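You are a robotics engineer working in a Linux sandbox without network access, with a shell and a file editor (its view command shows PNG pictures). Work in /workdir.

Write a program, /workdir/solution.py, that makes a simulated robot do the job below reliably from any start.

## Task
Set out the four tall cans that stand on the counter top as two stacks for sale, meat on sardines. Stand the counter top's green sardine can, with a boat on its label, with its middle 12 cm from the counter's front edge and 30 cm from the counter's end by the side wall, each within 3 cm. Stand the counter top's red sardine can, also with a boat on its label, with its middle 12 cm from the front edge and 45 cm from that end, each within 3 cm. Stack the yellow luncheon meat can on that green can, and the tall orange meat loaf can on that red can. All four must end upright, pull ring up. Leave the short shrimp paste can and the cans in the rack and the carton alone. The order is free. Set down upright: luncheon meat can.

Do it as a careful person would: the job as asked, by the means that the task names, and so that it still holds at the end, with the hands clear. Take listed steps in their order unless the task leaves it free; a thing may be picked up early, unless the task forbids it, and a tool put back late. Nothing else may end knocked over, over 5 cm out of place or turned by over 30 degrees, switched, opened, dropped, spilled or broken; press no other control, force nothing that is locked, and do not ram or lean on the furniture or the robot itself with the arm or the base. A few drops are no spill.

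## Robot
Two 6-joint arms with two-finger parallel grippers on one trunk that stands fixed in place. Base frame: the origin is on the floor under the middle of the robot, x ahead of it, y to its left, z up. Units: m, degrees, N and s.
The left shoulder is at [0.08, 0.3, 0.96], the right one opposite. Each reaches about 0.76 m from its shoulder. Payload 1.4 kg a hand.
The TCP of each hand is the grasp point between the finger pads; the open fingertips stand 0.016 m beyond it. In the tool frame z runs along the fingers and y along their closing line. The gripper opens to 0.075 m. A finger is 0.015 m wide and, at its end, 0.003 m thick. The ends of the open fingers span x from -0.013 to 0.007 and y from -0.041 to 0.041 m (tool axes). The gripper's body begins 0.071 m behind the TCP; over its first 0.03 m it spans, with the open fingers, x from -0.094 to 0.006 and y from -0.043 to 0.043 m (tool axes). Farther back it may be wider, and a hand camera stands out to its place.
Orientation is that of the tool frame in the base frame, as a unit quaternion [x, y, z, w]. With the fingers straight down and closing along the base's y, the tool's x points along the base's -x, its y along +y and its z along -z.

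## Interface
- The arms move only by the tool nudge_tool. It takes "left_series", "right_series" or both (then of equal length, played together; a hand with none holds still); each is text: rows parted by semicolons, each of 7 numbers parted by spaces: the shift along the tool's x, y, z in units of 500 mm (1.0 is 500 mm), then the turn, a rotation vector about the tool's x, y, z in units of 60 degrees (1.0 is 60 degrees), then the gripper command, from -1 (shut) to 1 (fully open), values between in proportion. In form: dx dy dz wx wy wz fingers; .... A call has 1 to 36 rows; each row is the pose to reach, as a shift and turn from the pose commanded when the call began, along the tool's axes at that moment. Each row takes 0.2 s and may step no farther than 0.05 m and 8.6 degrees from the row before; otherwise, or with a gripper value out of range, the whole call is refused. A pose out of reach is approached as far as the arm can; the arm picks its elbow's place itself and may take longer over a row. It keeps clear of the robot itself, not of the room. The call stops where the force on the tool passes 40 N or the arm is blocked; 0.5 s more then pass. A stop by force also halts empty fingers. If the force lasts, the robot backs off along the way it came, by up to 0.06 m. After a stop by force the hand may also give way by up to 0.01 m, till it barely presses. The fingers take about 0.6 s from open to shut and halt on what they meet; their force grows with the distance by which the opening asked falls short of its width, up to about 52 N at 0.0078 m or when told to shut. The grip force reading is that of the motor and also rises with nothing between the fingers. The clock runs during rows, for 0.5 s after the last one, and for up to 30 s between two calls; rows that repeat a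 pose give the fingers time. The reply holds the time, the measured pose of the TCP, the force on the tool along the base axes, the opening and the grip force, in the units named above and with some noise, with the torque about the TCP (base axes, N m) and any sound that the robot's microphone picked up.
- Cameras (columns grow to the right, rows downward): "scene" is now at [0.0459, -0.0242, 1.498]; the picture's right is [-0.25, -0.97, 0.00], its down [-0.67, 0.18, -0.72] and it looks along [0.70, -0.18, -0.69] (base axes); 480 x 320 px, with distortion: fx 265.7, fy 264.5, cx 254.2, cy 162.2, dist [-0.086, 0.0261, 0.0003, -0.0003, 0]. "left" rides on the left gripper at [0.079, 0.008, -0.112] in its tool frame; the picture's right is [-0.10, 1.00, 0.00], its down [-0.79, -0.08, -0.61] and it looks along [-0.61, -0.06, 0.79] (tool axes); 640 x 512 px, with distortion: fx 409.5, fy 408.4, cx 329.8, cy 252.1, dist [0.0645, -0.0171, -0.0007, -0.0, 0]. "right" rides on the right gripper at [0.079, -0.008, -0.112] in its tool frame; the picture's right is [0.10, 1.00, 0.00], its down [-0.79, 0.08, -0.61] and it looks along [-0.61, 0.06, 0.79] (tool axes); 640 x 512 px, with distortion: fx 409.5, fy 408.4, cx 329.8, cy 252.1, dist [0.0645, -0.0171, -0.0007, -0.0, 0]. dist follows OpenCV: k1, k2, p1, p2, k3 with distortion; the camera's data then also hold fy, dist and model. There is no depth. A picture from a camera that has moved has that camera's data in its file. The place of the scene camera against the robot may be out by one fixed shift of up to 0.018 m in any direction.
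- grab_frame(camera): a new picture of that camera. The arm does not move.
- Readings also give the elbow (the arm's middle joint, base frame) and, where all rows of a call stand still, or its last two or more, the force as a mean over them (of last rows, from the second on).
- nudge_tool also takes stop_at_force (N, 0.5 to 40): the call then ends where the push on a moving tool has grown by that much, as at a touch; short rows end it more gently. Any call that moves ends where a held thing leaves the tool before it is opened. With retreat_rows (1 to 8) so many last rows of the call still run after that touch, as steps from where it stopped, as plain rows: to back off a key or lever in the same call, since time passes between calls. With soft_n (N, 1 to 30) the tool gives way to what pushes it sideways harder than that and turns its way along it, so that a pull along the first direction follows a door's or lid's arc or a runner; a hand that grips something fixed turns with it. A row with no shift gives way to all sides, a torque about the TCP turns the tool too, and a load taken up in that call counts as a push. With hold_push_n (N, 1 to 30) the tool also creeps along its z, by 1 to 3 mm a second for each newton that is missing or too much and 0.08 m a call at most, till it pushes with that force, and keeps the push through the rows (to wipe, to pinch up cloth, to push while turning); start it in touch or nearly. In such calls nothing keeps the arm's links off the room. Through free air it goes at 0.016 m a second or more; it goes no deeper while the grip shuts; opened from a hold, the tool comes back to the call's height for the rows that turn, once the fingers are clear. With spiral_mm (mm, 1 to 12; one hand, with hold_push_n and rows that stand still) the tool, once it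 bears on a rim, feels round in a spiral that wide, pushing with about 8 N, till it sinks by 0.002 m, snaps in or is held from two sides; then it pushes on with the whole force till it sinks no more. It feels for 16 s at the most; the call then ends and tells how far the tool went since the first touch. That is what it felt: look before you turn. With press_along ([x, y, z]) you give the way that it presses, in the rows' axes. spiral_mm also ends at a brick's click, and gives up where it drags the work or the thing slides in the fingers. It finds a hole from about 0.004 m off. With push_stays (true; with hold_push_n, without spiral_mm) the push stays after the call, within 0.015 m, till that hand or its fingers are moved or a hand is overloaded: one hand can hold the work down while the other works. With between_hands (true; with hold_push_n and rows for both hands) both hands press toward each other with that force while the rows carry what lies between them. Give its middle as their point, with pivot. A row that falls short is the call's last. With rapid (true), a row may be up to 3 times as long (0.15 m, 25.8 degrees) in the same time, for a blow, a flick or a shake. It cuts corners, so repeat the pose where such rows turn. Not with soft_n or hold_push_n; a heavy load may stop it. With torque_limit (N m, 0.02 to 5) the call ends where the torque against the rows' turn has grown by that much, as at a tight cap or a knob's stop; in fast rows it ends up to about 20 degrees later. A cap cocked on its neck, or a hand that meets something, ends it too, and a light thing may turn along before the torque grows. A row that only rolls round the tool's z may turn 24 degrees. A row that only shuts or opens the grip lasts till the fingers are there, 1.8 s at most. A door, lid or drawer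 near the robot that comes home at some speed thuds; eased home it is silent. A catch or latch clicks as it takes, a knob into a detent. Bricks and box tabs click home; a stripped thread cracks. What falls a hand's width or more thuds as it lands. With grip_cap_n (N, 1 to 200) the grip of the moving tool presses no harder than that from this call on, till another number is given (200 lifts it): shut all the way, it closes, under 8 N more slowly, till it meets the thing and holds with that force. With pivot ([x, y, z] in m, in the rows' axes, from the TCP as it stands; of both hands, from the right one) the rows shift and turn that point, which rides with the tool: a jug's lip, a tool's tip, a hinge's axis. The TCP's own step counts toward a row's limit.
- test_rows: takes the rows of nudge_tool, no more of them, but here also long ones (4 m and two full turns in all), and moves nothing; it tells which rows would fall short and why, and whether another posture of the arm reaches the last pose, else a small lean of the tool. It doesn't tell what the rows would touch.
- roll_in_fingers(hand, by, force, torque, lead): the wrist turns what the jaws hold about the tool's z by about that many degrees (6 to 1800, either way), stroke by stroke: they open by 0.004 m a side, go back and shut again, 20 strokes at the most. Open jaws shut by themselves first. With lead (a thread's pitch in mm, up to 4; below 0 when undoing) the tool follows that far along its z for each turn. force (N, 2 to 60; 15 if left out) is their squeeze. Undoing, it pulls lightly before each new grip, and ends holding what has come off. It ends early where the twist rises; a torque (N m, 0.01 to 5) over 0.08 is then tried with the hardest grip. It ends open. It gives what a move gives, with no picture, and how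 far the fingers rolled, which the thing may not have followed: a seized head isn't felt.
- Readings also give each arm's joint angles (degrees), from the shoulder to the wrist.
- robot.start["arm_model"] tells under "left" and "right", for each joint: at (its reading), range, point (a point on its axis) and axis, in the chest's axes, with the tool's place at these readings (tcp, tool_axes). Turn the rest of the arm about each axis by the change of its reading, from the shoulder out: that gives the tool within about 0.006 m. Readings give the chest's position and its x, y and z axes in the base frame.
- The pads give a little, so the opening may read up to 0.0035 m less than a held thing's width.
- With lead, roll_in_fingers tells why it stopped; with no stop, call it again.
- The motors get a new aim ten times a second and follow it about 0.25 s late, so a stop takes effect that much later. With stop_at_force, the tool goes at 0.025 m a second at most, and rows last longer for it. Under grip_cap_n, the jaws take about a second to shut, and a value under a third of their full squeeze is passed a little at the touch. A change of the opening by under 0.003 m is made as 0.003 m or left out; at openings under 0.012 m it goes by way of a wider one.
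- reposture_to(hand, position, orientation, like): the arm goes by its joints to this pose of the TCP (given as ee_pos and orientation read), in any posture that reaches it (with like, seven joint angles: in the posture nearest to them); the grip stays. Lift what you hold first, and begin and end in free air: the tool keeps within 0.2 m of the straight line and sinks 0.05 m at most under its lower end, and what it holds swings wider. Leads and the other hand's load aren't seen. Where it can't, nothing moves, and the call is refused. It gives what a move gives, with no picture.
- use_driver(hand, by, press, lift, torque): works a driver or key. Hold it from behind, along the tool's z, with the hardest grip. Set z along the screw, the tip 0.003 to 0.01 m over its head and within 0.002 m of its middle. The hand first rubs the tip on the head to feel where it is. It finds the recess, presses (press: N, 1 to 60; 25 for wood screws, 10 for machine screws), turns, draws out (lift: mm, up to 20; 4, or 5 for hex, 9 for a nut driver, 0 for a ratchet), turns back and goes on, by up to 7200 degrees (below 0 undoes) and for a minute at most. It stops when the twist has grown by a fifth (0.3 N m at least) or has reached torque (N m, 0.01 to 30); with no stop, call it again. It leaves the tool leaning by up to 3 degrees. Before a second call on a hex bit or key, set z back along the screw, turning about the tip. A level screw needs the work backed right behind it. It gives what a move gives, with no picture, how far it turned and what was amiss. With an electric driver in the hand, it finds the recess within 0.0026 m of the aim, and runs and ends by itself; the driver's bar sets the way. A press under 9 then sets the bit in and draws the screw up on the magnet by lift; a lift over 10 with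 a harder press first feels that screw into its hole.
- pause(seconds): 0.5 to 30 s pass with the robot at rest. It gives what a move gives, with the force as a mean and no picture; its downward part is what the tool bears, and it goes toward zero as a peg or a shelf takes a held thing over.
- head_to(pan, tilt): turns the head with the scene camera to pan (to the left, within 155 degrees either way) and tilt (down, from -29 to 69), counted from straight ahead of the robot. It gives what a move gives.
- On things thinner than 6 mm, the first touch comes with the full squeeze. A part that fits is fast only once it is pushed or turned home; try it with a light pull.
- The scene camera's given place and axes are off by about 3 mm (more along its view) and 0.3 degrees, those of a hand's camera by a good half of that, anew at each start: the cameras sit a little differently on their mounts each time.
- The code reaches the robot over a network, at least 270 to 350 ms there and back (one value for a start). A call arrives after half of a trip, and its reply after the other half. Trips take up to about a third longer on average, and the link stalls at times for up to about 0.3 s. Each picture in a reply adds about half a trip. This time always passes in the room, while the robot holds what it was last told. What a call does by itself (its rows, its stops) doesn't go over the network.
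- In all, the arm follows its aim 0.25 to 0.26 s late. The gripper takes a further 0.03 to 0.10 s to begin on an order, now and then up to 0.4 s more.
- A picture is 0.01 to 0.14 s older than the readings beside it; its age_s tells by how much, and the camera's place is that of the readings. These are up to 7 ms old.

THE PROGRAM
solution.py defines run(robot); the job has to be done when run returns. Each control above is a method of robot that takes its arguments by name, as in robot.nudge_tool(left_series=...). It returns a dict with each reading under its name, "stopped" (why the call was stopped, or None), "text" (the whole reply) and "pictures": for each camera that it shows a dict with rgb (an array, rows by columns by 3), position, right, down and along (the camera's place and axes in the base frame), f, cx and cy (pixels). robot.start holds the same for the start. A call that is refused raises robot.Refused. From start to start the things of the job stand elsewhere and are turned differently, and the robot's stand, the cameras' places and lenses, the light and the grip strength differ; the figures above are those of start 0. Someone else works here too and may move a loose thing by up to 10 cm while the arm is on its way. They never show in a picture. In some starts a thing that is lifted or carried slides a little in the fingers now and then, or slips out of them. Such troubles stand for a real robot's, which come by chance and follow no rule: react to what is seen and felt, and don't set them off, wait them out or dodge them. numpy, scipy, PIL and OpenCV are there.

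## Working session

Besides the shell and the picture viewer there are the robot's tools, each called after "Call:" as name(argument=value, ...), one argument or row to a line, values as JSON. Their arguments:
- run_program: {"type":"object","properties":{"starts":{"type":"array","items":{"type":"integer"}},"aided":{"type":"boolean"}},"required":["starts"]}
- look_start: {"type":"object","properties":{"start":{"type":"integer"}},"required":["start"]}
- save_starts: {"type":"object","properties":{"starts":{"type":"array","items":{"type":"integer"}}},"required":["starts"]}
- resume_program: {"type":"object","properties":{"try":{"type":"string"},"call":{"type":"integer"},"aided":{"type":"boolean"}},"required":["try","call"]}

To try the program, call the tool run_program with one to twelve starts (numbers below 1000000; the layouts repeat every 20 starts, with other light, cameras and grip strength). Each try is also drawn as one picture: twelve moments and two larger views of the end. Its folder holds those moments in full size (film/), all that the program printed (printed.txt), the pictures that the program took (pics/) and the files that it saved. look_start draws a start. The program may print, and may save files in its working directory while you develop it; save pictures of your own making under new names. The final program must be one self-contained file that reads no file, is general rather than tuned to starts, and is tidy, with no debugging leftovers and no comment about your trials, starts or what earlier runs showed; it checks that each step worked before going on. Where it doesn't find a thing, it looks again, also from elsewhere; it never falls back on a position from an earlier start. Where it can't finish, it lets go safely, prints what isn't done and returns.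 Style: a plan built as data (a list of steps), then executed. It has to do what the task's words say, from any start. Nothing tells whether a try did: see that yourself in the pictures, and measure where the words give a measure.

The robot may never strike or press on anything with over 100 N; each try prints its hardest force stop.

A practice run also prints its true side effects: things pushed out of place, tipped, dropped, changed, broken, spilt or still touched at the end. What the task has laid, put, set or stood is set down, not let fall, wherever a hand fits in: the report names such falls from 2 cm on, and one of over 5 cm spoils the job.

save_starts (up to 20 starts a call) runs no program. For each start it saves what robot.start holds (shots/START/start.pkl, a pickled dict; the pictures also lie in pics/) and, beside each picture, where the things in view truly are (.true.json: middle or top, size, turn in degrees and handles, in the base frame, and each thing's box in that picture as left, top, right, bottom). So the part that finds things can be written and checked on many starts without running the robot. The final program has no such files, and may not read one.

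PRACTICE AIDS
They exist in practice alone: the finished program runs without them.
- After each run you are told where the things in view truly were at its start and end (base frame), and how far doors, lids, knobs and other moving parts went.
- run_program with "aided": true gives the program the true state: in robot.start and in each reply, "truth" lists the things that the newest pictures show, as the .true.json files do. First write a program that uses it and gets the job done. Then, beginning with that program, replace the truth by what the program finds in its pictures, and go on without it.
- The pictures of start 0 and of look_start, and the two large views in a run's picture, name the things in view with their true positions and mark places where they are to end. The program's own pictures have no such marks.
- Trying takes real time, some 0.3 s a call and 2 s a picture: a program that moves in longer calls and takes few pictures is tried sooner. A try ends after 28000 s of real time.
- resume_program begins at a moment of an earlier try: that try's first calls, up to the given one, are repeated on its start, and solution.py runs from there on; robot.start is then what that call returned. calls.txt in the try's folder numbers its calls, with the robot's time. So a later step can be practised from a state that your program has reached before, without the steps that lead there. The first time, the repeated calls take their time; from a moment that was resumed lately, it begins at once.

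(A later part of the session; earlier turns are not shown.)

```bash
cd /workdir; cat src/b_vision.py
```

```text
# ---------------------------------------------------------------- seeing

class View:
    """One picture with its camera model, white-balanced by balance()."""

    def __init__(self, picture):
        self.picture = picture
        self.position = np.array(picture["position"], float)
        self.axes = np.array([picture[k] for k in ("right", "down", "along")], float)
        self.rgb = np.asarray(picture["rgb"], np.float32) / 255
        self.smooth = self.hsv = None

    def balance(self, seen, true):
        """Take out the colour cast, given how a known colour came out."""
        gain = np.asarray(true) / np.maximum(seen, 1e-3)
        self.rgb = self.rgb * (gain / gain.mean()).astype(np.float32)
        self.smooth = cv2.GaussianBlur(self.rgb, (0, 0), 0.6)
        self.hsv = cv2.cvtColor(self.smooth, cv2.COLOR_RGB2HSV)

    def project(self, points):
        local = (points - self.position) @ self.axes.T
        depth = np.maximum(local[..., 2], 1e-3)
        x, y = np.clip(local[..., 0] / depth, -1.8, 1.8), np.clip(local[..., 1] / depth, -1.8, 1.8)
        k1, k2, p1, p2, k3 = self.picture.get("dist", np.zeros(5))
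        r2 = x * x + y * y
        bend = 1 + r2 * (k1 + r2 * (k2 + r2 * k3))
        u = x * bend + 2 * p1 * x * y + p2 * (r2 + 2 * x * x)
        v = y * bend + 2 * p2 * x * y + p1 * (r2 + 2 * y * y)
        return np.stack([self.picture["f"] * u + self.picture["cx"],
                         self.picture.get("fy", self.picture["f"]) * v + self.picture["cy"]], axis=-1)

    @staticmethod
    def read(image, pixels):
        """The image's values at those pixels; 0 outside it."""
        count = pixels.size // 2
        sheet = np.resize(pixels.astype(np.float32), (count // 1024 + 1, 1024, 2))
        values = cv2.remap(np.asarray(image, np.float32), sheet, None, cv2.INTER_LINEAR)
        return values.reshape(-1, *image.shape[2:])[:count].reshape(pixels.shape[:-1] + image.shape[2:])

    def paint(self, image, points, value=1, border=3):
        """Fill the outline of these points in the image."""
        hull = cv2.convexHull(np.round(self.project(points)).astype(np.int32))
        cv2.fillConvexPoly(image, hull, value)
        cv2.polylines(image, [hull], True, value, 2 * border + 1)

    def visible(self, points, pixels):
        return self.read(np.ones(self.rgb.shape[:2], np.float32), pixels) > 0.99

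    def like(self, name):
        """How well each pixel has that colour, from 0 to 1."""
        if name == "green":
            r, g, b = np.moveaxis(self.smooth, -1, 0)
            return ramp((g - r) / (g + r + 0.05), 0.0, 0.09) * ramp((g - b) / (g + b + 0.05), -0.025, 0.01)
        hue, spread, least_saturation = HUES[name]
        off = np.abs((self.hsv[..., 0] - hue + 180) % 360 - 180) / spread
        return (ramp(off, 1.15, 0.7) * ramp(self.hsv[..., 1], least_saturation - 0.07, least_saturation + 0.09)
                * ramp(self.hsv[..., 2], 0.03, 0.07))

    def on_can(self, centres, axes, local):
        """Points of cans, given as (toward the camera, sideways, along the axis)."""
        axes = np.broadcast_to(axes, centres.shape)
        side = unit(np.cross(axes, self.position - centres))
        frames = np.stack([np.cross(side, axes), side, axes], axis=-2)
        return centres[..., None, :] + local @ frames

    def mean_on_can(self, image, centres, axes, local):
        """Mean of the image over such points; hidden points count as 0 once they are many."""
        points = self.on_can(centres, axes, local)
        pixels = self.project(points)
        seen = self.visible(points, pixels)
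        return (self.read(image, pixels) * seen).sum(-1) / np.maximum(seen.sum(-1), 0.6 * len(local))


def wall_points(across, heights):
    """Points on the half of a can's wall that faces the camera."""
    s, h = lattice(across, heights).T
    return np.stack([LABEL_RADIUS * np.sqrt(1 - s * s), LABEL_RADIUS * s, h], axis=-1)


def climb(score, start, steps, halvings):
    """Best parameters near start, by a pattern search with shrinking steps."""
    best, steps = np.array(start, float), np.array(steps, float)
    moves = lattice(*[[0, -1, 1] if s else [0] for s in steps])
    for _ in range(8 * halvings):
        values = score(best + moves * steps)
        pick = np.argmax(values)
        best = best + moves[pick] * steps
        if pick == 0:
            steps, halvings = steps / 2, halvings - 1
            if halvings == 0:
                break
    return best, values[pick]


class SceneView(View):
    """A picture of the scene camera, which looks down on the counter."""
    BEIGE = np.array([0.61, 0.535, 0.445])

    def __init__(self, picture):
        super().__init__(picture)
        patch = self.project(lattice(np.linspace(0.42, 0.72, 20), np.linspace(-0.2, 0.3, 30), [COUNTER_Z]))
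        self.balance(np.median(self.read(self.rgb, patch), axis=0), self.BEIGE)
        top = np.median(self.read(self.rgb, patch), axis=0)
        ratio = np.log(np.maximum(self.rgb, 0.02) / top)
        brightness = ratio.mean(-1)
        tint = np.linalg.norm(ratio - brightness[..., None], axis=-1)
        self.bare = ramp(tint, 0.20, 0.08) * ramp(brightness, -0.55, -0.30) * ramp(brightness, 0.38, 0.25)
        self.white = ramp(brightness, 0.10, 0.28)

    def find_counter(self):
        """The front edge is where beige meets the blue trim; the end is where the beige stops."""
        blue = self.like("blue")
        ys = np.linspace(-0.22, 0.30, 60)

        def front_match(lines):
            edge = np.stack(np.broadcast_arrays(lines[:, :1] + lines[:, 1:] * ys, ys, COUNTER_Z), axis=-1)
            total = 0
            for gap in (0.003, 0.007, 0.012):
                inner, outer = self.project(edge + [gap, 0, 0]), self.project(edge - [gap, 0, 0])
                total = total + (self.read(blue, outer) - self.read(blue, inner)).mean(-1) / 3
            return total + self.read(self.bare, self.project(edge + [0.05, 0, 0])).mean(-1)

        lines = lattice(np.arange(0.2, 0.55, 0.004), np.arange(-0.2, 0.21, 0.02))
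        (x0, slope), front_quality = climb(front_match, lines[np.argmax(front_match(lines))], (0.002, 0.01), 4)
        inward, lengthwise = unit(np.array([1, -slope, 0])), unit(np.array([slope, 1, 0]))
        front = Counter(np.array([x0, 0, COUNTER_Z]), inward, lengthwise)

        ends = np.arange(-0.60, -0.15, 0.001)
        strip = front.point(*lattice(np.linspace(0.02, 0.45, 50), ends).T).reshape(50, len(ends), 3)
        pixels = self.project(strip)
        shade, bare = np.log(self.read(self.rgb, pixels) + 0.03), self.read(self.bare, pixels)
        step = np.linalg.norm(np.roll(shade, -4, 1) - np.roll(shade, 4, 1), axis=-1)
        end_match = (np.tanh(step / 0.2) * np.roll(bare, -14, 1) * np.roll(self.visible(strip, pixels), 6, 1)).mean(0)
        end_match[:15] = end_match[-15:] = 0
        peak = np.argmax(end_match)
        near = slice(max(peak - 8, 0), peak + 9)
        end = np.average(ends[near], weights=np.maximum(end_match[near] - 0.7 * end_match[peak], 0) + 1e-9)
        if front_quality < 1.1 or end_match[peak] < 0.3:
            return None
        return Counter(front.point(-EDGE_TRIM, end), inward, lengthwise)

    def can_match(self, colour, centres, axes, height, label):
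        """High where the label, a metal end and bare counter around both fit a can there."""
        axes = np.broadcast_to(axes, centres.shape)
        axes = axes * np.sign(((self.position - centres) * axes).sum(-1, keepdims=True) + 1e-9)
        half = np.array([0, 0, height / 2])
        near = heading(np.linspace(-70, 70, 7))
        far = near * [-1, 1, 0]
        heights = np.linspace(-0.9, 0.9, 6) * half[2]
        wall = wall_points(np.linspace(-0.85, 0.85, 7), np.linspace(label[0] + 0.003, label[1] - 0.003, 7))
        lid = np.vstack([far * 0.021, far * 0.010, near * 0.016]) + half
        rim = np.vstack([far * 0.024 + half, wall_points([-0.87, 0.87], heights), near * 0.026 - 0.9 * half])
        around = np.vstack([far * 0.033 + half, far * 0.037 + half, near * 0.034 - half,
                            lattice([0.0], [-0.032, 0.032], heights)])

        def mean(image, local):
            return self.mean_on_can(image, centres, axes, local)

        coloured = mean(colour, wall)
        printed = mean(np.maximum(colour, self.white), wall)
        shape = 0.5 * (mean(self.bare, around) - mean(self.bare, rim))
        return (printed + shape) * ramp(coloured, 0.03, 0.2) - 0.7 * (mean(colour, around) + mean(colour, lid))

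    def search(self, colour, counter, height=HEIGHT, label=(-0.040, 0.040)):
        """The best matches of a can that stands on the counter, stands on a can, or lies."""
        def placed(p, z, lying):
            return np.c_[p[:, :2], np.full(len(p), z)], heading(p[:, 2]) if lying else UP

        def best(trials, z, lying):
            def match(p):
                return self.can_match(colour, *placed(p, z, lying), height, label)
            found, quality = climb(match, trials[np.argmax(match(trials))], (0.003, 0.003, 7 * lying), 4)
            centres, axes = placed(found[None], z, lying)
            return Can(centres[0], axes[0] if lying else UP, height), quality

        amount = cv2.GaussianBlur(colour, (0, 0), 4) * cv2.GaussianBlur(self.bare, (0, 0), 12)
        spots = counter.point(*lattice(np.arange(0, 0.53, 0.008), np.arange(0, 0.80, 0.008)).T)

        def seeds(z, count, turns):
            order = np.argsort(-self.read(amount, self.project(spots * [1, 1, 0] + z * UP)))[:count]
            return np.vstack([np.c_[spots[order, :2], np.full(count, turn)] for turn in turns])

        low, high, lying = COUNTER_Z + height / 2, COUNTER_Z + HEIGHT + height / 2, COUNTER_Z + RADIUS
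        return [best(seeds(low, 900, [0]), low, False), best(seeds(high, 900, [0]), high, False),
                best(seeds(lying, 400, range(0, 180, 20)), lying, True)]


class HandView(View):
    """A picture of a hand's camera.  Places in it are in the frame of that hand's readings."""
    BODY_GREY = np.array([1.0, 0.945, 0.92])

    def __init__(self, picture, tcp, tool, opening):
        super().__init__(picture)
        self.tcp, self.tool, self.half_opening = tcp, tool, opening / 2
        self.fingers, self.body = np.zeros((2,) + self.rgb.shape[:2], np.float32)
        for side in (-1, 1):
            self.paint(self.fingers, tcp + (FINGER + [0, self.half_opening, 0]) * [1, side, 1] @ tool.T)
        self.paint(self.body, tcp + lattice([0.007, -0.02], [-0.07, 0.07], [-0.062, -0.09]) @ tool.T)
        plate = lattice([0.006], np.linspace(-0.02, 0.02, 30), np.linspace(-0.080, -0.072, 8))
        self.balance(np.median(self.read(self.rgb, self.project(tcp + plate @ tool.T)), axis=0), self.BODY_GREY)
        self.coarse_edges, self.fine_edges = self.edge_tensor(1.8), self.edge_tensor(0.9)

    def hide_fingers(self, pose, opening):
        """Leave out what the nearer finger of the other hand covers."""
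        side = np.sign((self.position - pose.tcp) @ pose.tool[:, 1])
        self.paint(self.body, pose.place((FINGER + [0, opening / 2, 0]) * [1, side, 1]), border=5)

    def visible(self, points, pixels):
        between_fingers = np.abs((points - self.tcp) @ self.tool[:, 1]) < self.half_opening + 0.002
        return (super().visible(points, pixels) & (self.read(self.body, pixels) < 0.5)
                & (between_fingers | (self.read(self.fingers, pixels) < 0.5)))

    def edge_tensor(self, blur):
        """Products of the colour gradients (uu, uv, vv), relative to the brightness around."""
        smooth = cv2.GaussianBlur(self.rgb, (0, 0), blur)
        level = (cv2.GaussianBlur(self.rgb, (0, 0), 9).mean(-1, keepdims=True) + 0.15) / np.hypot(blur, 1)
        dv, du = np.gradient(smooth, axis=(0, 1)) / level
        return np.stack([(du * du).sum(-1), (du * dv).sum(-1), (dv * dv).sum(-1)], axis=-1)

    def label_maps(self, name):
        """The label's colour, and the same with the print on it filled in."""
        colour = self.like(name)
        patches = cv2.morphologyEx((colour > 0.5).astype(np.uint8), cv2.MORPH_OPEN, np.ones((2, 2), np.uint8))
        filled = np.zeros_like(colour)
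        for contour in cv2.findContours(patches, cv2.RETR_EXTERNAL, cv2.CHAIN_APPROX_SIMPLE)[0]:
            cv2.fillConvexPoly(filled, cv2.convexHull(contour), 1)
        return colour, cv2.GaussianBlur(0.3 * colour + 0.7 * filled, (0, 0), 1)

    def label_match(self, maps, centres, axes):
        """High where the colour fills a can's label and ends at its border."""
        colour, filled = maps
        across, heights = np.linspace(-0.87, 0.87, 6), np.linspace(-0.037, 0.037, 7)
        beside = lattice([0.003], RADIUS * np.array([-1.35, -1.1, 1.1, 1.35]), heights)
        beyond = wall_points(across, [-0.056, -0.047, -0.043, 0.043, 0.047, 0.056])
        return (self.mean_on_can(filled, centres, axes, wall_points(across, heights))
                - 0.6 * self.mean_on_can(filled, centres, axes, beside)
                - 0.6 * self.mean_on_can(colour, centres, axes, beyond))

    def edge_match(self, tensor, centres, axes):
        """Mean edge strength along a can's two sides, its label's ends and its rims."""
        count = 14
        sight = self.position - centres
        height = (sight * axes).sum(-1)[:, None]
        grazing = np.arccos(np.clip(LABEL_RADIUS / np.linalg.norm(np.cross(axes, sight), axis=-1), 0, 1))[:, None]
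        arc, ones = np.radians(np.linspace(-62, 62, count)), np.ones((len(centres), count))
        curves = [(side * grazing, LABEL_RADIUS, np.linspace(-0.038, 0.038, count)) for side in (-1, 1)]
        for end in (-1, 1):
            curves.append((arc, LABEL_RADIUS, end * LABEL_END))
            curves.append((arc + np.pi * (end * height > HEIGHT / 2), RIM_RADIUS, end * RIM_END))
        local = np.stack([np.stack([r * np.cos(a) * ones, r * np.sin(a) * ones, h * ones], axis=-1)
                          for a, r, h in curves], axis=1)
        points = self.on_can(centres, axes, local.reshape(len(centres), -1, 3)).reshape(local.shape)
        pixels = self.project(points)
        tu, tv = np.moveaxis(unit(np.gradient(pixels, axis=-2)), -1, 0)
        uu, uv, vv = np.moveaxis(self.read(tensor, pixels), -1, 0)
        crossing = np.sqrt(np.maximum(tv * tv * uu - 2 * tu * tv * uv + tu * tu * vv, 0))
        running = np.sqrt(np.maximum(tu * tu * uu + 2 * tu * tv * uv + tv * tv * vv, 0))
        strength = (crossing - running) / (crossing + running + 0.2)
        strength = np.where(self.visible(points, pixels), strength, 0.2).mean(-1)
        return strength @ np.array([0.27, 0.27, 0.115, 0.115, 0.115, 0.115])

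    def fit(self, name, expected, shifts, swings, doubts):
        """Best pose of a can that may be off by three shifts (depth first) and two swings, each within its doubt."""
        maps, doubts = self.label_maps(name), np.array(doubts)
        distance = np.linalg.norm(expected.centre - self.position)
        pixel = distance / self.picture["f"]

        def poses(p):
            turn = Rotation.from_rotvec(p[:, 3:] @ swings, degrees=True)
            return expected.centre + p[:, :3] @ shifts, turn.apply(expected.axis)

        def surprise(p):
            return 0.008 * ((p / doubts) ** 2).sum(-1)

        def by_colour(p):
            return self.label_match(maps, *poses(p)) - surprise(p)

        def by_edges(tensor):
            return lambda p: self.edge_match(tensor, *poses(p)) + 0.3 * self.label_match(maps, *poses(p)) - surprise(p)

        def grid(spans, steps):
            return lattice(*[step * np.arange(-round(span / step), round(span / step) + 1)
                             for span, step in zip(spans, steps)])

        trials = grid(3 * doubts * [0, 1, 1, 0.7, 0], (1, 0.003, 0.003, 7, 1))
        start = trials[np.argmax(by_colour(trials))]
        trials = start + grid(np.minimum(2.5 * doubts, (0.04, 0.006, 0.008, 4, 0)),
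                              (0.025 * distance, 2 * pixel, 2 * pixel, 2, 1))
        values = by_edges(self.coarse_edges)(trials)
        steps = np.array([0.008 * distance, pixel, pixel, 0.8, 2])
        results = []
        for _ in range(4):
            start = trials[np.argmax(values)]
            values[(np.abs(trials - start)[:, :3] < (0.03 * distance, 0.003, 0.002)).all(-1)] = -1
            start, _ = climb(by_edges(self.coarse_edges), start, steps, 1)
            results.append(climb(by_edges(self.fine_edges), start, steps / 2, 3))
        centres, axes = poses(max(results, key=lambda result: result[1])[0][None])
        self.last = Can(centres[0], axes[0]), self.label_match(maps, centres, axes)[0], self.edge_match(self.fine_edges, centres, axes)[0]
        sure = self.label_match(maps, centres, axes)[0] > 0.45 and self.edge_match(self.fine_edges, centres, axes)[0] > 0.25
        return Can(centres[0], axes[0]) if sure else None

    def shows(self, name, can):
        """Whether that can is still about there."""
        centres = can.centre + lattice(*[[-0.004, 0, 0.004]] * 3)
        return self.label_match(self.label_maps(name), centres, can.axis).max() > 0.5

    def locate(self, name, expected, doubt):
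        """The can of that colour, if it is where it is expected or a few times that doubt away."""
        along = unit(expected.centre - self.position)
        side = unit(np.cross(expected.axis, along))
        return self.fit(name, expected, np.array([along, side, np.cross(along, side)]), np.array([along, side]),
                        (0.7 * doubt, doubt, doubt, 3, 2.5))

    def locate_held(self, name, expected):
        """The can between the shut fingers, where it can only slide and swing in their plane."""
        closing = self.tool[:, 1]
        centre = expected.centre - closing * ((expected.centre - self.tcp) @ closing)
        axis = unit(expected.axis - closing * (expected.axis @ closing))
        along = unit(np.cross(closing, np.cross(centre - self.position, closing)))
        return self.fit(name, Can(centre, axis), np.array([along, closing, np.cross(along, closing)]),
                        np.array([closing, along]), (0.005, 0.001, 0.009, 7, 0.5))
```

```bash
cd /workdir; cat src/c_arm.py
```

```text
# ---------------------------------------------------------------- moving

class Trouble(Exception):
    """A step did not go as planned."""


@dataclass
class Pose:
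    """A TCP with the tool's axes as columns, or an array of them."""
    tcp: np.ndarray
    tool: np.ndarray

    def __getitem__(self, index):
        return Pose(self.tcp[index], self.tool[index])

    def shifted(self, shift):
        tcp = self.tcp + shift
        return Pose(tcp, np.broadcast_to(self.tool, tcp.shape + (3,)))

    def back(self, distance):
        """Drawn back along the fingers, and tilted so that the hand's camera keeps in view what was between them."""
        tilt = Rotation.from_rotvec([0, 60 * distance, 0], degrees=True).as_matrix()
        return Pose(self.tcp + distance * self.tool @ [0.14, 0, -1], self.tool @ tilt)

    def place(self, local):
        return self.tcp[..., None, :] + local @ np.swapaxes(self.tool, -1, -2)

    def carry(self, can):
        """Where a can is that is given in the tool frame."""
        return Can(self.tcp + self.tool @ can.centre, self.tool @ can.axis)

    def relative(self, can):
        return Can((can.centre - self.tcp) @ self.tool, can.axis @ self.tool)


def joined(poses):
    return Pose(np.concatenate([p.tcp.reshape(-1, 3) for p in poses]),
                np.concatenate([p.tool.reshape(-1, 3, 3) for p in poses]))


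def tool_frame(azimuth, pitch):
    """The fingers close level and point toward the azimuth, pitched up from straight down."""
    angles = np.stack(np.broadcast_arrays(azimuth, 180 - pitch), axis=-1)
    return Rotation.from_euler("ZY", angles, degrees=True).as_matrix()


def route(start, goal, vias=(), step=0.02, count=None):
    """Evenly spaced poses from start to goal, with the TCP passing the vias."""
    corners = np.array([start.tcp, *vias, goal.tcp])
    run = np.r_[0, np.cumsum(np.linalg.norm(np.diff(corners, axis=0), axis=1) + 1e-9)]
    turn = Rotation.from_matrix(goal.tool @ start.tool.T).as_rotvec()
    count = count or 2 + int(max(run[-1] / step, np.degrees(np.linalg.norm(turn)) / 4.5))
    share = np.linspace(0, 1, count)
    return Pose(np.stack([np.interp(share * run[-1], run, c) for c in corners.T], axis=-1),
                Rotation.from_rotvec(np.outer(share, turn)).as_matrix() @ start.tool)


@dataclass
class Balls:
    """A shape made of balls."""
    centres: np.ndarray
    radii: np.ndarray

    def distance(self, points):
        return (cdist(points.reshape(-1, 3), self.centres) - self.radii).min(-1).reshape(points.shape[:-1])


class Arm:
    """Kinematics of one arm, for arrays of joint angles in radians."""

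    def __init__(self, model, chest):
        self.turning = np.linalg.norm(model["axis"], axis=1) > 0.5
        self.rest = np.radians(model["at"])[self.turning]
        self.limits = np.radians(model["range"])[self.turning].T + np.radians([[1], [-1]])
        self.points = np.array(model["point"])[self.turning] + chest
        self.axes = unit(np.array(model["axis"])[self.turning])
        self.end = Pose(np.array(model["tcp"]) + chest, Rotation.from_matrix(np.array(model["tool_axes"]).T).as_matrix())

    def forward(self, joints):
        """The tool's poses, and the point and axis of each joint."""
        turn, shift = np.tile(np.eye(3), (len(joints), 1, 1)), 0.0
        points, axes = [], []
        for point, axis, angle in zip(self.points, self.axes, (joints - self.rest).T):
            points.append(turn @ point + shift)
            axes.append(turn @ axis)
            turn = turn @ Rotation.from_rotvec(np.outer(angle, axis)).as_matrix()
            shift = points[-1] - turn @ point
        return Pose(turn @ self.end.tcp + shift, turn @ self.end.tool), np.stack(points, 1), np.stack(axes, 1)

    def inverse(self, goals):
        """Joint angles for the poses, and whether each is reached."""
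        joints = np.tile(self.rest, (len(goals.tcp), 1))
        missing = np.ones(len(joints), bool)
        for _ in range(30):
            now, points, axes = self.forward(joints[missing])
            wanted = goals[missing]
            error = np.c_[wanted.tcp - now.tcp, 0.1 * np.cross(now.tool, wanted.tool, axis=1).sum(-1)]
            effect = np.concatenate([np.cross(axes, now.tcp[:, None] - points), 0.2 * axes], axis=-1)
            step = np.linalg.solve(effect @ np.swapaxes(effect, 1, 2) + 1e-4 * np.eye(6), effect @ error[..., None])
            step = step[..., 0] / np.maximum(np.abs(step).max(1) / 0.4, 1)
            joints[missing] = np.clip(joints[missing] + step, *self.limits)
            missing[missing] = np.linalg.norm(error, axis=1) > 2e-4
            if not missing.any():
                break
        return joints, ~missing


class Hand:
    """One arm with its gripper.  Poses are in the scene camera's frame: readings, shifted and twisted."""
    FRICTION_LAG = np.radians([0.18, 0.45, 0.45, 0.5, 0.3, 0.25])
    STIFFNESS = np.array([80.0, 80, 80, 10, 10, 10])

    def __init__(self, robot, side, readings):
        self.robot, self.side, self.readings = robot, side, readings
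        self.outward = 1 if side == "left" else -1
        self.arm = Arm(robot.start["arm_model"][side], np.array(robot.start["chest position"]))
        self.shift, self.twist = np.zeros(3), np.eye(3)
        self.lag, self.sag = np.zeros(6), np.zeros(6)
        self.fingers = 1
        self.held = None

    @property
    def opening(self):
        return self.readings[self.side + "_opening"]

    def read_pose(self):
        return Pose(np.array(self.readings[self.side + "_ee_pos"]),
                    Rotation.from_quat(self.readings[self.side + "_orientation"]).as_matrix())

    def pose(self):
        read = self.read_pose()
        return Pose(read.tcp + self.shift, read.tool @ self.twist)

    def solve(self, poses):
        return self.arm.inverse(Pose(poses.tcp - self.shift, poses.tool @ self.twist.T))

    def shape(self, poses, held=None):
        """Balls that cover the hand, the forearm and a held can at these poses; and which poses are reached."""
        joints, reached = self.solve(poses)
        elbow, wrist, roll = np.moveaxis(self.arm.forward(joints)[1][:, 2:5] + self.shift, 1, 0)
        finger = FINGER_BALLS + [0, RADIUS if held else OPENING / 2, 0, 0]
        balls = [finger, finger * [1, -1, 1, 1], BODY_BALLS]
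        if held:
            rims = lattice([-1, 1], range(0, 360, 45))
            across = np.array([[0, 1, 0], np.cross([0, 1, 0], held.axis), [0, 0, 0]])
            balls.append(np.c_[held.centre + np.outer(rims[:, 0] * (HEIGHT / 2 - 0.008), held.axis)
                               + (RADIUS - 0.006) * heading(rims[:, 1]) @ across, np.full(len(rims), 0.008)])
        balls = np.vstack(balls)
        forearm = np.concatenate([np.linspace(elbow, wrist, 5, axis=1), roll[:, None]], axis=1)
        return (np.concatenate([poses.place(balls[:, :3]), forearm], axis=1),
                np.r_[balls[:, 3], np.full(6, 0.048)], reached)

    def obstacle(self):
        centres, radii, _ = self.shape(joined([self.pose()]), self.held)
        return Balls(centres[0], radii + 0.02)

    def send(self, rows):
        series = ";".join(" ".join(f"{value:.5f}" for value in (*row, self.fingers)) for row in rows)
        reply = self.robot.nudge_tool(**{self.side + "_series": series})
        self.readings.update(reply)
        if reply["stopped"]:
            self.lag, self.sag = np.zeros(6), np.zeros(6)
            raise Trouble(f"the {self.side} hand stopped: {reply['stopped']}")

    def follow(self, path):
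        """Move along the poses, aiming ahead by what friction and the load take from each joint."""
        joints, _ = self.solve(path)
        poses, points, axes = self.arm.forward(joints)
        sags = np.cross(axes, poses.tcp[:, None] - points)[..., 2] * (WEIGHT if self.held else 0) / self.STIFFNESS
        aims = [joints[0] + self.lag + self.sag]
        for before, after, self.sag in zip(joints, joints[1:], sags[1:]):
            self.lag = np.clip(self.lag + 4 * (after - before), -self.FRICTION_LAG, self.FRICTION_LAG)
            aims.append(after + self.lag + self.sag)
        aims = self.arm.forward(np.array(aims))[0]
        for first in range(0, len(joints) - 1, 35):
            origin, rows = aims[first], aims[first + 1:first + 36]
            turns = Rotation.from_matrix(origin.tool.T @ rows.tool).as_rotvec(degrees=True)
            rows = np.c_[(rows.tcp - origin.tcp) @ origin.tool / 0.5, turns / 60]
            self.send([*rows, rows[-1]])
        if np.linalg.norm(self.pose().tcp - path.tcp[-1]) > 0.035:
            raise Trouble(f"the {self.side} hand fell short of its aim")

    def go(self, goal, step=0.015):
        self.follow(route(self.pose(), goal, step=step))

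    def settle(self, goal, tolerance=0.002):
        for _ in range(4):
            if np.linalg.norm(self.pose().tcp - goal.tcp) < tolerance:
                break
            self.go(goal)

    def set_fingers(self, command):
        self.fingers = command
        self.send(np.zeros((5, 6)))

    def release(self):
        self.held, self.sag = None, np.zeros(6)
        self.set_fingers(1)

    def view(self):
        picture = dict(self.robot.grab_frame(camera=self.side)["pictures"][self.side])
        read, pose = self.read_pose(), self.pose()
        turn = pose.tool @ read.tool.T
        picture["position"] = pose.tcp + turn @ (picture["position"] - read.tcp)
        picture.update({key: turn @ picture[key] for key in ("right", "down", "along")})
        return HandView(picture, pose.tcp, pose.tool, self.opening)

    def level_by(self, can):
        """Correct the tool's roll by a can that was seen and truly stands upright."""
        tool = self.pose().tool
        forward = unit(np.cross(tool[:, 1], UP))
        roll = 0.7 * (np.cross(can.axis, UP) @ forward)
        self.twist = self.twist @ Rotation.from_rotvec(roll * forward @ tool).as_matrix()
```

```bash
cd /workdir; cat src/d_job.py
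```

```text
# ---------------------------------------------------------------- the job

@dataclass
class Stand:
    """Step: stand a can at a measured spot of the counter top."""
    can: str
    from_front: float
    from_end: float
    base = None

    def __str__(self):
        return (f"stand the {NAMES[self.can]} {self.from_front * 100:.0f} cm from the front edge "
                f"and {self.from_end * 100:.0f} cm from the end")

    def goal(self, job):
        return standing(job.counter.point(self.from_front, self.from_end))

    def tolerance(self, job):
        return 0.023 if job.can_on(self.can) else 0.015


@dataclass
class Stack:
    """Step: stack a can on another."""
    can: str
    base: str

    def __str__(self):
        return f"stack the {NAMES[self.can]} on the {NAMES[self.base]}"

    def goal(self, job):
        return standing(job.cans[self.base].centre, level=1)

    def tolerance(self, job):
        return 0.013


PLAN = [
    Stand("green", from_front=0.12, from_end=0.30),
    Stand("red", from_front=0.12, from_end=0.45),
    Stack("yellow", base="green"),
    Stack("orange", base="red"),
]

MOST_MOVES = 16
HEAD_POSES = [(-14, 46), (-5, 50), (-22, 52), (3, 44), (-10, 38)]
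LEAST_MATCH = {"green": 0.6, "red": 0.78, "yellow": 0.7, "orange": 0.9}
GRIPS = [(55, 0.014), (45, 0.014), (62, 0.017), (68, 0.025)]    # pitch, height over the can's middle
LOOKS = [0.16, 0.11, 0.07, 0.04]    # how far back along the fingers the hand looks on its way to a can
HOVER = 0.024                       # a can is carried this high over where it stands
AMPLE_ROOM, LEAST_ROOM = 0.025, 0.004


def grip_at(pitch, height):
    """A can in the tool frame, as the fingers take it at that pitch and height."""
    return Pose(np.array([0.004, 0, height]), tool_frame(0, pitch)).relative(Can(np.zeros(3), UP))


def holding(grip, can, azimuth):
    """The pose(s) of a hand that has the upright can in that grip."""
    tool = tool_frame(azimuth, np.degrees(np.arctan2(-grip.axis[0], -grip.axis[2])))
    return Pose(can.centre - tool @ grip.centre, tool)


def apart(a, b):
    return np.linalg.norm(a.centre - b.centre)


class Job:
    def __init__(self, robot):
        self.robot = robot
        readings = dict(robot.start)
        self.hands = [Hand(robot, side, readings) for side in ("left", "right")]
        self.counter = self.scene = None
        self.cans = {}          # where each can was last seen
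        self.in_view = set()    # those that the scene camera saw in its last picture
        self.found = set()      # those that any camera saw in the last survey

    # ---- finding things

    def look_at_scene(self):
        self.scene = SceneView(self.robot.grab_frame(camera="scene")["pictures"]["scene"])

    def find_counter(self):
        """Turn the head until two pictures agree on the counter's corner."""
        earlier = []
        for pan, tilt in HEAD_POSES:
            self.robot.head_to(pan=pan, tilt=tilt)
            self.look_at_scene()
            counter = self.scene.find_counter()
            if counter and any(np.linalg.norm(counter.corner - corner) < 0.015 for corner in earlier):
                self.counter = counter
                return
            earlier += [counter.corner] if counter else []
        raise Trouble("the counter's corner was not found")

    def glance(self):
        """Note where the scene camera sees the cans now."""
        self.look_at_scene()
        self.in_view = set()
        for name in NAMES:
            ranked = []
            for can, quality in self.scene.search(self.scene.like(name), self.counter):
                supported = can.foot[2] < COUNTER_Z + HEIGHT / 2 or any(
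                    apart(can, standing(self.cans[other].centre, level=1)) < RADIUS for other in self.cans.keys() - {name})
                unmoved = name in self.cans and apart(can, self.cans[name]) < 0.015
                quality += 0.12 * unmoved - 0.05 * (not can.upright)
                if supported and quality > LEAST_MATCH[name]:
                    ranked.append((quality, can))
            if ranked:
                self.cans[name] = max(ranked, key=lambda match: match[0])[1]
                self.in_view.add(name)

    def find_short_can(self):
        """The shrimp paste can has the colour of the meat loaf can, and is only to be kept clear of."""
        colour = self.scene.like("orange")
        self.scene.paint(colour, self.cans["orange"].centre + lattice(*[[-0.03, 0.03]] * 2, [-0.045, 0.045]), 0)
        can, quality = self.scene.search(colour, self.counter, SHORT_HEIGHT, (-0.024, 0.006))[0]
        if quality > 0.9:
            self.cans["short"] = can

    def survey(self):
        self.glance()
        if "orange" in self.in_view:
            self.find_short_can()
        self.found = set(self.in_view)

    def can_on(self, name):
        above = standing(self.cans[name].centre, level=1)
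        return next((other for other, can in self.cans.items() if apart(can, above) < RADIUS), None)

    def holds(self, step):
        if not {step.can, step.base or step.can} <= self.found:
            return False
        can = self.cans[step.can]
        return can.upright and apart(can, step.goal(self)) < step.tolerance(self)

    # ---- planning

    def other(self, hand):
        return self.hands[1 - self.hands.index(hand)]

    def obstacles(self, hand, without=()):
        return [self.counter, self.other(hand).obstacle(),
                *(can for name, can in self.cans.items() if name not in without)]

    @staticmethod
    def room(hand, poses, obstacles, held=None):
        """The hand's least distance from the obstacles at each pose; -1 out of reach."""
        centres, radii, reached = hand.shape(poses, held)
        gaps = np.min([(thing.distance(centres) - radii).min(-1) for thing in obstacles], axis=0)
        return np.where(reached, gaps, -1)

    def stance(self, hand, grip, can, obstacles):
        """Merit and azimuth of the best way for a hand to come to a can and leave it; no merit without room."""
        azimuths = np.arange(-75, 76, 7.5)
        poses = holding(grip, can, azimuths)
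        lane = [poses.back(distance) for distance in (0, 0.02, 0.04, 0.07, 0.11, 0.16)] + [poses.shifted(HOVER * UP)]
        room = self.room(hand, joined(lane), obstacles).reshape(len(lane), -1).min(0)
        stretched = ~hand.solve(poses.shifted(0.03 * heading(azimuths)))[1]
        merit = np.minimum(room, AMPLE_ROOM) - 0.008 * stretched - 0.00008 * np.abs(azimuths + 30 * hand.outward)
        merit[room < LEAST_ROOM] = -np.inf
        return merit.max(), azimuths[np.argmax(merit)]

    def plan_move(self, name, goal, without=()):
        """The best hand, grip and azimuth to take a can to the goal, or None."""
        options = []
        for hand in self.hands:
            obstacles = self.obstacles(hand, {name, *without})
            for pitch, height in GRIPS:
                grip = grip_at(pitch, height)
                taking, azimuth = self.stance(hand, grip, self.cans[name], obstacles)
                leaving, _ = self.stance(hand, grip, goal, obstacles)
                nearness = 0.01 * hand.outward * (self.cans[name].centre[1] + goal.centre[1])
                options.append((taking + leaving + nearness - 0.0003 * abs(pitch - 55), hand, grip, azimuth))
        merit, *move = max(options, key=lambda option: option[0])
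        crowded = any(apart(can, goal) < 2 * RADIUS + 0.015 for other, can in self.cans.items()
                      if other not in {name, *without})
        return move if np.isfinite(merit) and not crowded else None

    def free_spot(self, near):
        """A bare place on the counter near that point, away from the cans and from where they are to stand."""
        spots = self.counter.point(*lattice(np.arange(0.07, 0.24, 0.02), np.arange(0.12, 0.62, 0.02)).T)
        taken = [can.centre for can in self.cans.values()] + [step.goal(self).centre for step in PLAN if not step.base]
        space = cdist(spots[:, :2], np.array(taken)[:, :2]).min(-1)
        patches = self.scene.project(spots[:, None] + RADIUS * heading(np.arange(0, 360, 30)))
        merit = (np.minimum(space, 0.13) - 0.1 * np.linalg.norm(spots - near, axis=-1)
                 + 0.05 * self.scene.read(self.scene.bare, patches).mean(-1))
        return standing(spots[np.argmax(merit)])

    def travel(self, hand, goal, without=()):
        """Go by a short way with room to spare; a held can stays low where it can."""
        start, obstacles = hand.pose(), self.obstacles(hand, without)
        ends = np.array([start.tcp, goal.tcp])
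        low, high = np.sort(ends[:, 2])
        ways = [[]] + [np.c_[ends[:, :2], [z, z]] for z in (low, high, high + 0.05, high + 0.10, high + 0.15)]
        ways += [np.c_[[ends[:, :2].mean(0) + offset] * 2, ends[:, 2]]
                 for offset in lattice(*[np.linspace(-0.12, 0.12, 7)] * 2)]
        paths = joined([route(start, goal, vias, count=30) for vias in ways])
        room = self.room(hand, paths, obstacles, hand.held).reshape(len(ways), -1)[:, 1:]
        tcps = paths.tcp.reshape(len(ways), -1, 3)
        toll = 1 + 40 * np.maximum(1 - room / AMPLE_ROOM, 0) ** 2 + 8 * bool(hand.held) * (tcps[:, 1:, 2] - low)
        cost = toll.mean(-1) * np.linalg.norm(np.diff(tcps, axis=1), axis=-1).sum(-1)
        best = np.argmin(cost)
        if room[best].min() < min(0, room[best, 0]):
            raise Trouble(f"the {hand.side} hand has no clear way")
        hand.follow(route(start, goal, ways[best], step=0.018 if hand.held else 0.028))

    # ---- handling

    def sight(self, hand, name, doubt):
        """Find a standing can with the hand's camera, and correct the hand's place by it."""
        can = self.cans[name]
        seen = hand.view().locate(name, can, doubt)
        if seen is None:
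            raise Trouble(f"the {hand.side} hand's camera does not see the {NAMES[name]}")
        if apart(seen, can) > 0.016:
            self.glance()
            if apart(self.cans[name], can) > 0.008 or apart(seen, can) > 3.5 * doubt:
                raise Trouble(f"the {NAMES[name]} has moved")
        relative = hand.pose().relative(seen)
        hand.level_by(seen)
        hand.shift = hand.shift + can.centre - hand.pose().carry(relative).centre

    def check_grip(self, hand, name):
        """Make sure that the can is between the fingers, and see how it sits there."""
        if abs(hand.opening - 2 * RADIUS) > 0.007:
            raise Trouble(f"the {NAMES[name]} is not in the fingers")
        pose = hand.pose()
        seen = hand.view().locate_held(name, pose.carry(hand.held))
        if seen is None:
            raise Trouble(f"the {NAMES[name]} is not seen in the fingers")
        hand.held = pose.relative(seen)

    def take(self, hand, name, grip, azimuth):
        target = holding(grip, self.cans[name], azimuth)
        self.travel(hand, target.back(LOOKS[0]))
        self.sight(hand, name, 0.016)
        for distance in LOOKS[1:]:
            hand.go(target.back(distance))
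            self.sight(hand, name, 0.006)
        hand.settle(target.back(LOOKS[-1]), 0.004)
        hand.go(target, step=0.012)
        hand.settle(target, 0.004)
        if not hand.view().shows(name, self.cans[name]):
            raise Trouble(f"the {NAMES[name]} has moved")
        hand.set_fingers(-1)
        hand.held = hand.pose().relative(self.cans[name])
        self.check_grip(hand, name)
        hand.shift = hand.shift + self.cans[name].centre - hand.pose().carry(hand.held).centre
        lifted = hand.pose().shifted(HOVER * UP)
        hand.go(lifted, step=0.008)
        hand.settle(lifted, 0.006)
        self.check_grip(hand, name)

    def watching_posts(self, watcher, base, hovering, holder_azimuth):
        """Two poses from which the free hand's camera sees the stack; the second is square to the other hand."""
        stack = self.cans[base].centre
        azimuths = np.arange(-80, 81, 5.0)
        poses = Pose(stack - 0.165 * heading(azimuths) + 0.095 * UP, tool_frame(azimuths, 52))
        centres, radii, _ = self.other(watcher).shape(joined([hovering.back(d) for d in (0, 0.06, 0.12)]))
        holder = Balls(centres.reshape(-1, 3), np.tile(radii, len(centres)))
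        room = self.room(watcher, poses, [*self.obstacles(watcher), holder])
        sight_lines = np.linspace(stack, stack - 0.3 * heading(azimuths), 20)
        clear = np.min([can.distance(sight_lines).min(0) for name, can in self.cans.items() if name != base], axis=0)
        merit = np.where(room > LEAST_ROOM, np.minimum(room, 0.03) + np.minimum(clear, 0.04), -np.inf)
        aside = watcher.outward * (holder_azimuth - azimuths)
        pairs = (merit[:, None] + merit + 0.001 * np.minimum(np.abs(aside[:, None] - aside), 40)
                 - 0.0002 * np.abs(aside - 90) - 0.0001 * np.abs(aside[:, None] - 70))
        if not np.isfinite(pairs.max()):
            raise Trouble(f"the {watcher.side} hand has no place to watch from")
        return [poses[index] for index in np.unravel_index(np.argmax(pairs), pairs.shape)]

    def watch(self, hand, name, base):
        """How far the held can's foot is from where the hand takes it to be, and the weights of that finding."""
        view, under = self.other(hand).view(), self.cans[base]
        seen_under = view.locate(base, under, 0.007)
        if seen_under is None:
            raise Trouble(f"the {NAMES[base]} is not seen where it stood")
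        pose = hand.pose().shifted(seen_under.top - under.top)
        believed = pose.carry(hand.held)
        view.hide_fingers(pose, hand.opening)
        seen = view.locate(name, believed, 0.006)
        if seen is None:
            raise Trouble(f"the {NAMES[name]} is not seen over the {NAMES[base]}")
        sight = unit(seen.foot - view.position)
        return seen.foot - believed.foot, np.eye(3) - 0.98 * np.outer(sight, sight)

    def align(self, hand, name, base, hovering, second_post):
        """Bring the held can right over the base, by what the other hand sees from two sides."""
        hand.settle(hovering)
        findings = [self.watch(hand, name, base)]
        self.travel(self.other(hand), second_post)
        for _ in range(4):
            findings.append(self.watch(hand, name, base))
            error = np.linalg.solve(0.02 * np.eye(3) + sum(weights for _, weights in findings),
                                    sum(weights @ offset for offset, weights in findings))
            hand.shift = hand.shift + error
            if np.linalg.norm(error) > 0.025:
                break
            if np.linalg.norm(error[:2]) < 0.003:
                return
            hand.settle(hovering)
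            findings = []
        raise Trouble(f"the {NAMES[name]} could not be brought over the {NAMES[base]}")

    @staticmethod
    def lower(hand, resting):
        """Go down in small steps, until what the can stands on keeps the hand from following."""
        hand.settle(resting.shifted(0.009 * UP))
        for gap in np.arange(0.005, -0.028, -0.004):
            aim = resting.shifted(gap * UP)
            hand.go(aim)
            if hand.pose().tcp[2] - aim.tcp[2] > 0.0055:
                return
        raise Trouble("the can met nothing to stand on")

    def put(self, hand, name, goal, base=None):
        _, azimuth = self.stance(hand, hand.held, goal, self.obstacles(hand, {name}))
        hovering = holding(hand.held, goal, azimuth).shifted(HOVER * UP)
        if base:
            posts = self.watching_posts(self.other(hand), base, hovering, azimuth)
            self.travel(self.other(hand), posts[0])
            self.sight(self.other(hand), base, 0.016)
        self.travel(hand, hovering, {name})
        self.check_grip(hand, name)
        resting = holding(hand.held, goal, azimuth)
        if base:
            self.align(hand, name, base, resting.shifted(HOVER * UP), posts[1])
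        self.lower(hand, resting)
        hand.release()
        self.cans[name] = goal
        hand.go(hand.pose().back(0.11))

    def move(self, name, goal, base=None):
        """Take a can to the goal; or, if another can hinders that, take that one aside."""
        rider = self.can_on(name)
        move = None if rider else self.plan_move(name, goal)
        if move is None:
            others = sorted(NAMES.keys() - {name, base}, key=lambda other: apart(self.cans[other], goal))
            name = rider or next((other for other in others if self.plan_move(name, goal, {other})), None)
            if name is None:
                raise Trouble("no hand gets to the can")
            name = self.can_on(name) or name
            goal, base = self.free_spot(self.cans[name].centre), None
            move = self.plan_move(name, goal)
            if move is None:
                raise Trouble(f"the {NAMES[name]} is in the way")
        hand, grip, azimuth = move
        self.take(hand, name, grip, azimuth)
        self.put(hand, name, goal, base)

    # ---- before and after a move

    @staticmethod
    def park_pose(hand):
        return Pose(np.array([0.30, 0.34 * hand.outward, 1.12]), tool_frame(-5 * hand.outward, 55))

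    def raise_hands(self):
        for hand in self.hands:
            start = hand.pose()
            if start.tcp[2] < 0.98:
                hand.go(start.shifted((1.0 - start.tcp[2]) * UP), step=0.025)
            hand.go(self.park_pose(hand), step=0.02)

    def withdraw(self, name):
        """Set down that can if a hand still holds it, back out along the fingers and clear the counter."""
        for hand in sorted(self.hands, key=lambda hand: hand.held is None):
            if hand.held and hand.opening > RADIUS:
                self.abandon(hand, name)
            if hand.fingers < 0:
                hand.release()
            pose = hand.pose()
            if np.linalg.norm(pose.tcp - self.park_pose(hand).tcp) > 0.06:
                if any(can.distance(pose.tcp) < 0.06 for can in self.cans.values()):
                    hand.go(pose.back(0.11))
                self.travel(hand, self.park_pose(hand))

    def abandon(self, hand, name):
        """Stand a held can at a free spot."""
        self.cans.pop(name)
        goal = self.free_spot(hand.pose().tcp)
        _, azimuth = self.stance(hand, hand.held, goal, self.obstacles(hand))
        resting = holding(hand.held, goal, azimuth)
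        self.travel(hand, resting.shifted(HOVER * UP))
        self.lower(hand, resting)
        hand.release()
        self.cans[name] = goal


def run(robot):
    job = Job(robot)
    left = list(PLAN)
    try:
        job.raise_hands()
        job.find_counter()
        for moves in range(MOST_MOVES + 1):
            job.survey()
            left = [step for step in PLAN if not job.holds(step)]
            if not left or moves == MOST_MOVES:
                break
            step = left[0]
            try:
                job.move(step.can, step.goal(job), step.base)
            except (Trouble, robot.Refused) as trouble:
                print(f"Could not {step} this time: {trouble}")
            job.withdraw(step.can)
    except (Trouble, robot.Refused) as trouble:
        print(f"Giving up: {trouble}")
    for step in left:
        print(f"Not done: {step}")
    if not left:
        print("Both stacks stand.")
```

```bash
cd /workdir; cat my/dbg.py; cat my/fits.py; cat my/watchset.py; cat my/bad.py
```

```text
# ---- development wrapper (not part of the final program)
import pickle as _pk, traceback as _tb, copy as _cp
_LOG = []
_run = run
def _pr(*a):
    open('trace.txt', 'a').write(' '.join(map(str, a)) + '\n')
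def _mm(v): return np.round(np.asarray(v) * 1000, 1).tolist()
class _Spy:
    def __init__(s, r):
        s.r = r; s.start = r.start; s.Refused = r.Refused; s.true = {}; s.tilt = {}; s.t = 0; s.held = None; s.corner = None
        s.upd(r.start)
    def upd(s, rep):
        s.t = rep.get('time_s', s.t)
        T = rep.get('truth') or []
        boats = sorted([t for t in T if t['name'].startswith('boat')], key=lambda t: t['centre'][1])
        for t in T:
            n = t['name']
            if n == 'counter top': s.corner = np.array(t['top']) - [0.282, 0.618, 0]
            if n.startswith('boat'):
                if 'green' not in s.true or 'red' not in s.true:
                    if len(boats) < 2: continue
                    k = 'green' if t is boats[0] else 'red'
                else: k = min(('green', 'red'), key=lambda k: np.linalg.norm(s.true[k] - t['centre']))
            elif n.startswith('lunch'): k = 'yellow'
            elif n.startswith('meat'): k = 'orange'
            else: continue
            if k in s.true and k != s.held and (np.linalg.norm(s.true[k] - t['centre']) > 0.003 or abs(s.tilt[k] - t['tilt']) > 3):
                _say('   TRUE moved', k, _mm(s.true[k]), '->', _mm(t['centre']), t['tilt'])
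            s.true[k] = np.array(t['centre']); s.tilt[k] = t['tilt']
    def __getattr__(s, name):
        f = getattr(s.r, name)
        def call(**kw):
            rep = f(**kw); s.upd(rep)
            _LOG.append((name, kw, {k: v for k, v in rep.items() if k != 'pictures'}))
            return rep
        return call
_S = [None]
def _say(*a):
    _pr('%.0fs' % (_S[0].t if _S[0] else 0), *a); print('%.0fs' % (_S[0].t if _S[0] else 0), *a)
_fit = HandView.fit
def _fit2(self, name, expected, *a):
    r = _fit(self, name, expected, *a); S = _S[0]
    can, ql, qe = self.last
    _LOG.append(('fit', dict(picture=self.picture, tcp=self.tcp, tool=self.tool, opening=2 * self.half_opening, name=name, expected=(expected.centre, expected.axis), args=a,
                             body=self.body > 0.5, found=(can.centre, can.axis), q=(ql, qe), true=_cp.deepcopy(S.true), tilt=dict(S.tilt), t=S.t, ok=r is not None), None))
    _pr('  fit', name, 'OK' if r else 'NONE', 'd', _mm(can.centre - expected.centre), 'tilt', np.round(np.degrees(can.axis[:2]), 1).tolist(), 'q %.2f %.2f' % (ql, qe), 'vs true', _mm(can.centre - S.true[name]) if name in S.true else '', S.tilt.get(name))
    return r
HandView.fit = _fit2
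_follow = Hand.follow
def _follow2(self, path):
    p0 = self.pose()
    try: _follow(self, path)
    finally:
        p = self.pose()
        _pr('%.0fs' % _S[0].t, self.side, 'move', _mm(path.tcp[-1] - p0.tcp), 'err', _mm(p.tcp - path.tcp[-1]), np.round(Rotation.from_matrix(p.tool @ path.tool[-1].T).as_rotvec(degrees=True), 1).tolist(), 'shift', _mm(self.shift), 'op', self.opening)
Hand.follow = _follow2
_glance = Job.glance
def _glance2(self):
    _glance(self); S = _S[0]
    _LOG.append(('scene', dict(picture=self.scene.picture, true=_cp.deepcopy(S.true), tilt=dict(S.tilt), corner=S.corner, t=S.t), None))
    _pr('GLANCE', {k: (_mm(self.counter.measure(c.centre)), round(c.centre[2], 3), k in self.in_view) for k, c in self.cans.items()})
Job.glance = _glance2
_take = Job.take
def _take2(self, hand, name, grip, azimuth, *a):
    _pr('TAKE', name, hand.side, 'az', azimuth, 'pitch', round(np.degrees(np.arctan2(-grip.axis[0], -grip.axis[2]))))
    _take(self, hand, name, grip, azimuth, *a)
Job.take = _take2
_setf = Hand.set_fingers
def _setf2(self, c):
    S = _S[0]
    if c < 0 and S.true: S.held = min(S.true, key=lambda k: np.linalg.norm(S.true[k] - self.read_pose().tcp))
    b = S.true.get(S.held); bt = S.tilt.get(S.held)
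    _setf(self, c)
    if S.held: _pr('FINGERS', c, S.held, _mm(b), bt, '->', _mm(S.true[S.held]), S.tilt[S.held], 'op', self.opening)
    if c > 0: S.held = None
Hand.set_fingers = _setf2
def run(robot):
    S = _S[0] = _Spy(robot)
    try: _run(S)
    except Exception: print(_tb.format_exc()[-900:])
    finally:
        if S.corner is not None and len(S.true) == 4:
            T = S.true
            print('END t %.0f green' % S.t, _mm((T['green'] - S.corner - [0.12, 0.30, 0])[:2]), 'red', _mm((T['red'] - S.corner - [0.12, 0.45, 0])[:2]), 'y-g', _mm(T['yellow'] - T['green']), 'o-r', _mm(T['orange'] - T['red']), list(S.tilt.values()))
        _pk.dump(_LOG, open('log.pkl', 'wb'))
import sys,glob,time; sys.path.insert(0,'my')
from sol import *
from t_hand import outline
import pickle
def load(run):
    return [e[1] for e in pickle.load(open(f'runs/{run}/log.pkl','rb')) if e[0]=='fit']
def view(f):
    v=HandView(f['picture'],f['tcp'],f['tool'],f['opening']); v.body=f['body'].astype(np.float32); return v
def tile(v,cans,text,size=330,half=None):
    c=v.project(cans[0][0].centre); half=half or max(70,0.075*v.picture['f']/np.linalg.norm(cans[0][0].centre-v.position))
    S=3; im=cv2.resize(v.picture['rgb'][:,:,::-1],None,fx=S,fy=S,interpolation=cv2.INTER_CUBIC)
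    m=cv2.resize(v.body,None,fx=S,fy=S)>0.5; im[m]=im[m]//2+np.uint8([70,0,0])
    for can,col in cans: outline(im,v,can,col,S)
    k=size/(2*half*S); M=np.array([[-k,0,size/2+k*c[0]*S],[0,-k,size/2+k*c[1]*S]])
    im=cv2.warpAffine(cv2.GaussianBlur(im,(0,0),max(0.3/k,0.1)),M,(size,size)); cv2.putText(im,text,(3,14),0,0.42,(255,255,255),1); return im
def sheet(ims,n=6):
    while len(ims)%n: ims.append(ims[0]*0)
    cv2.imwrite('my/a.png',np.vstack([np.hstack(ims[i:i+n]) for i in range(0,len(ims),n)]))
if __name__=='__main__':
    F=load(sys.argv[1]); ims=[]
    for i in map(int,sys.argv[2:]):
        f=F[i]; v=view(f); ims.append(tile(v,[(Can(*f['found']),(255,0,255)),(Can(*f['expected']),(0,255,255))],'%d %s %.2f %.2f'%(i,f['name'],*f['q'])))
    sheet(ims)
import sys; sys.path.insert(0,'my')
from fits import *
np.set_printoptions(precision=1,suppress=True,linewidth=180)
def watch_cases(runs):
    for run in runs:
        F=load(run)
        for i,(a,b) in enumerate(zip(F,F[1:])):
            if a['picture'] is b['picture'] or (a['t']==b['t'] and a['name']!=b['name'] and np.array_equal(a['picture']['position'],b['picture']['position'])):
                yield run,i+1,a,b
if __name__=='__main__':
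  for run,i,a,b in watch_cases(sys.argv[1:]):
    rel=b['true'][b['name']]-b['true'][a['name']]
    base=Can(*a['found']); c=Can(*b['found']); e=Can(*b['expected']); s=unit((c.centre-b['picture']['position'])*[1,1,0]); side=np.cross(UP,s); M=np.array([s,side,UP])
    T=base.centre+rel
    print(run[9:],i,b['name'],'az %3.0f'%np.degrees(np.arctan2(s[1],s[0])),'true off',(rel-[0,0,HEIGHT])*1000,b['tilt'][b['name']],'expected err',M@(e.centre-T)*1000,'fit err',M@(c.centre-T)*1000,'q %.2f %.2f'%b['q'],b['ok'])
import sys; sys.path.insert(0,'my')
from fits import *
ims=[]
for run in sys.argv[2:]:
    F=load(run); B=[(i,f) for i,f in enumerate(F) if not f['ok']]
    print(run,len(F),[i for i,f in B])
    for i,f in B[:int(sys.argv[1])]:
        ims.append(tile(view(f),[(Can(*f['expected']),(0,255,255)),(Can(*f['found']),(255,0,255))],'%s %d %s %.2f %.2f'%(run[9:],i,f['name'],*f['q'])))
sheet(ims)
```

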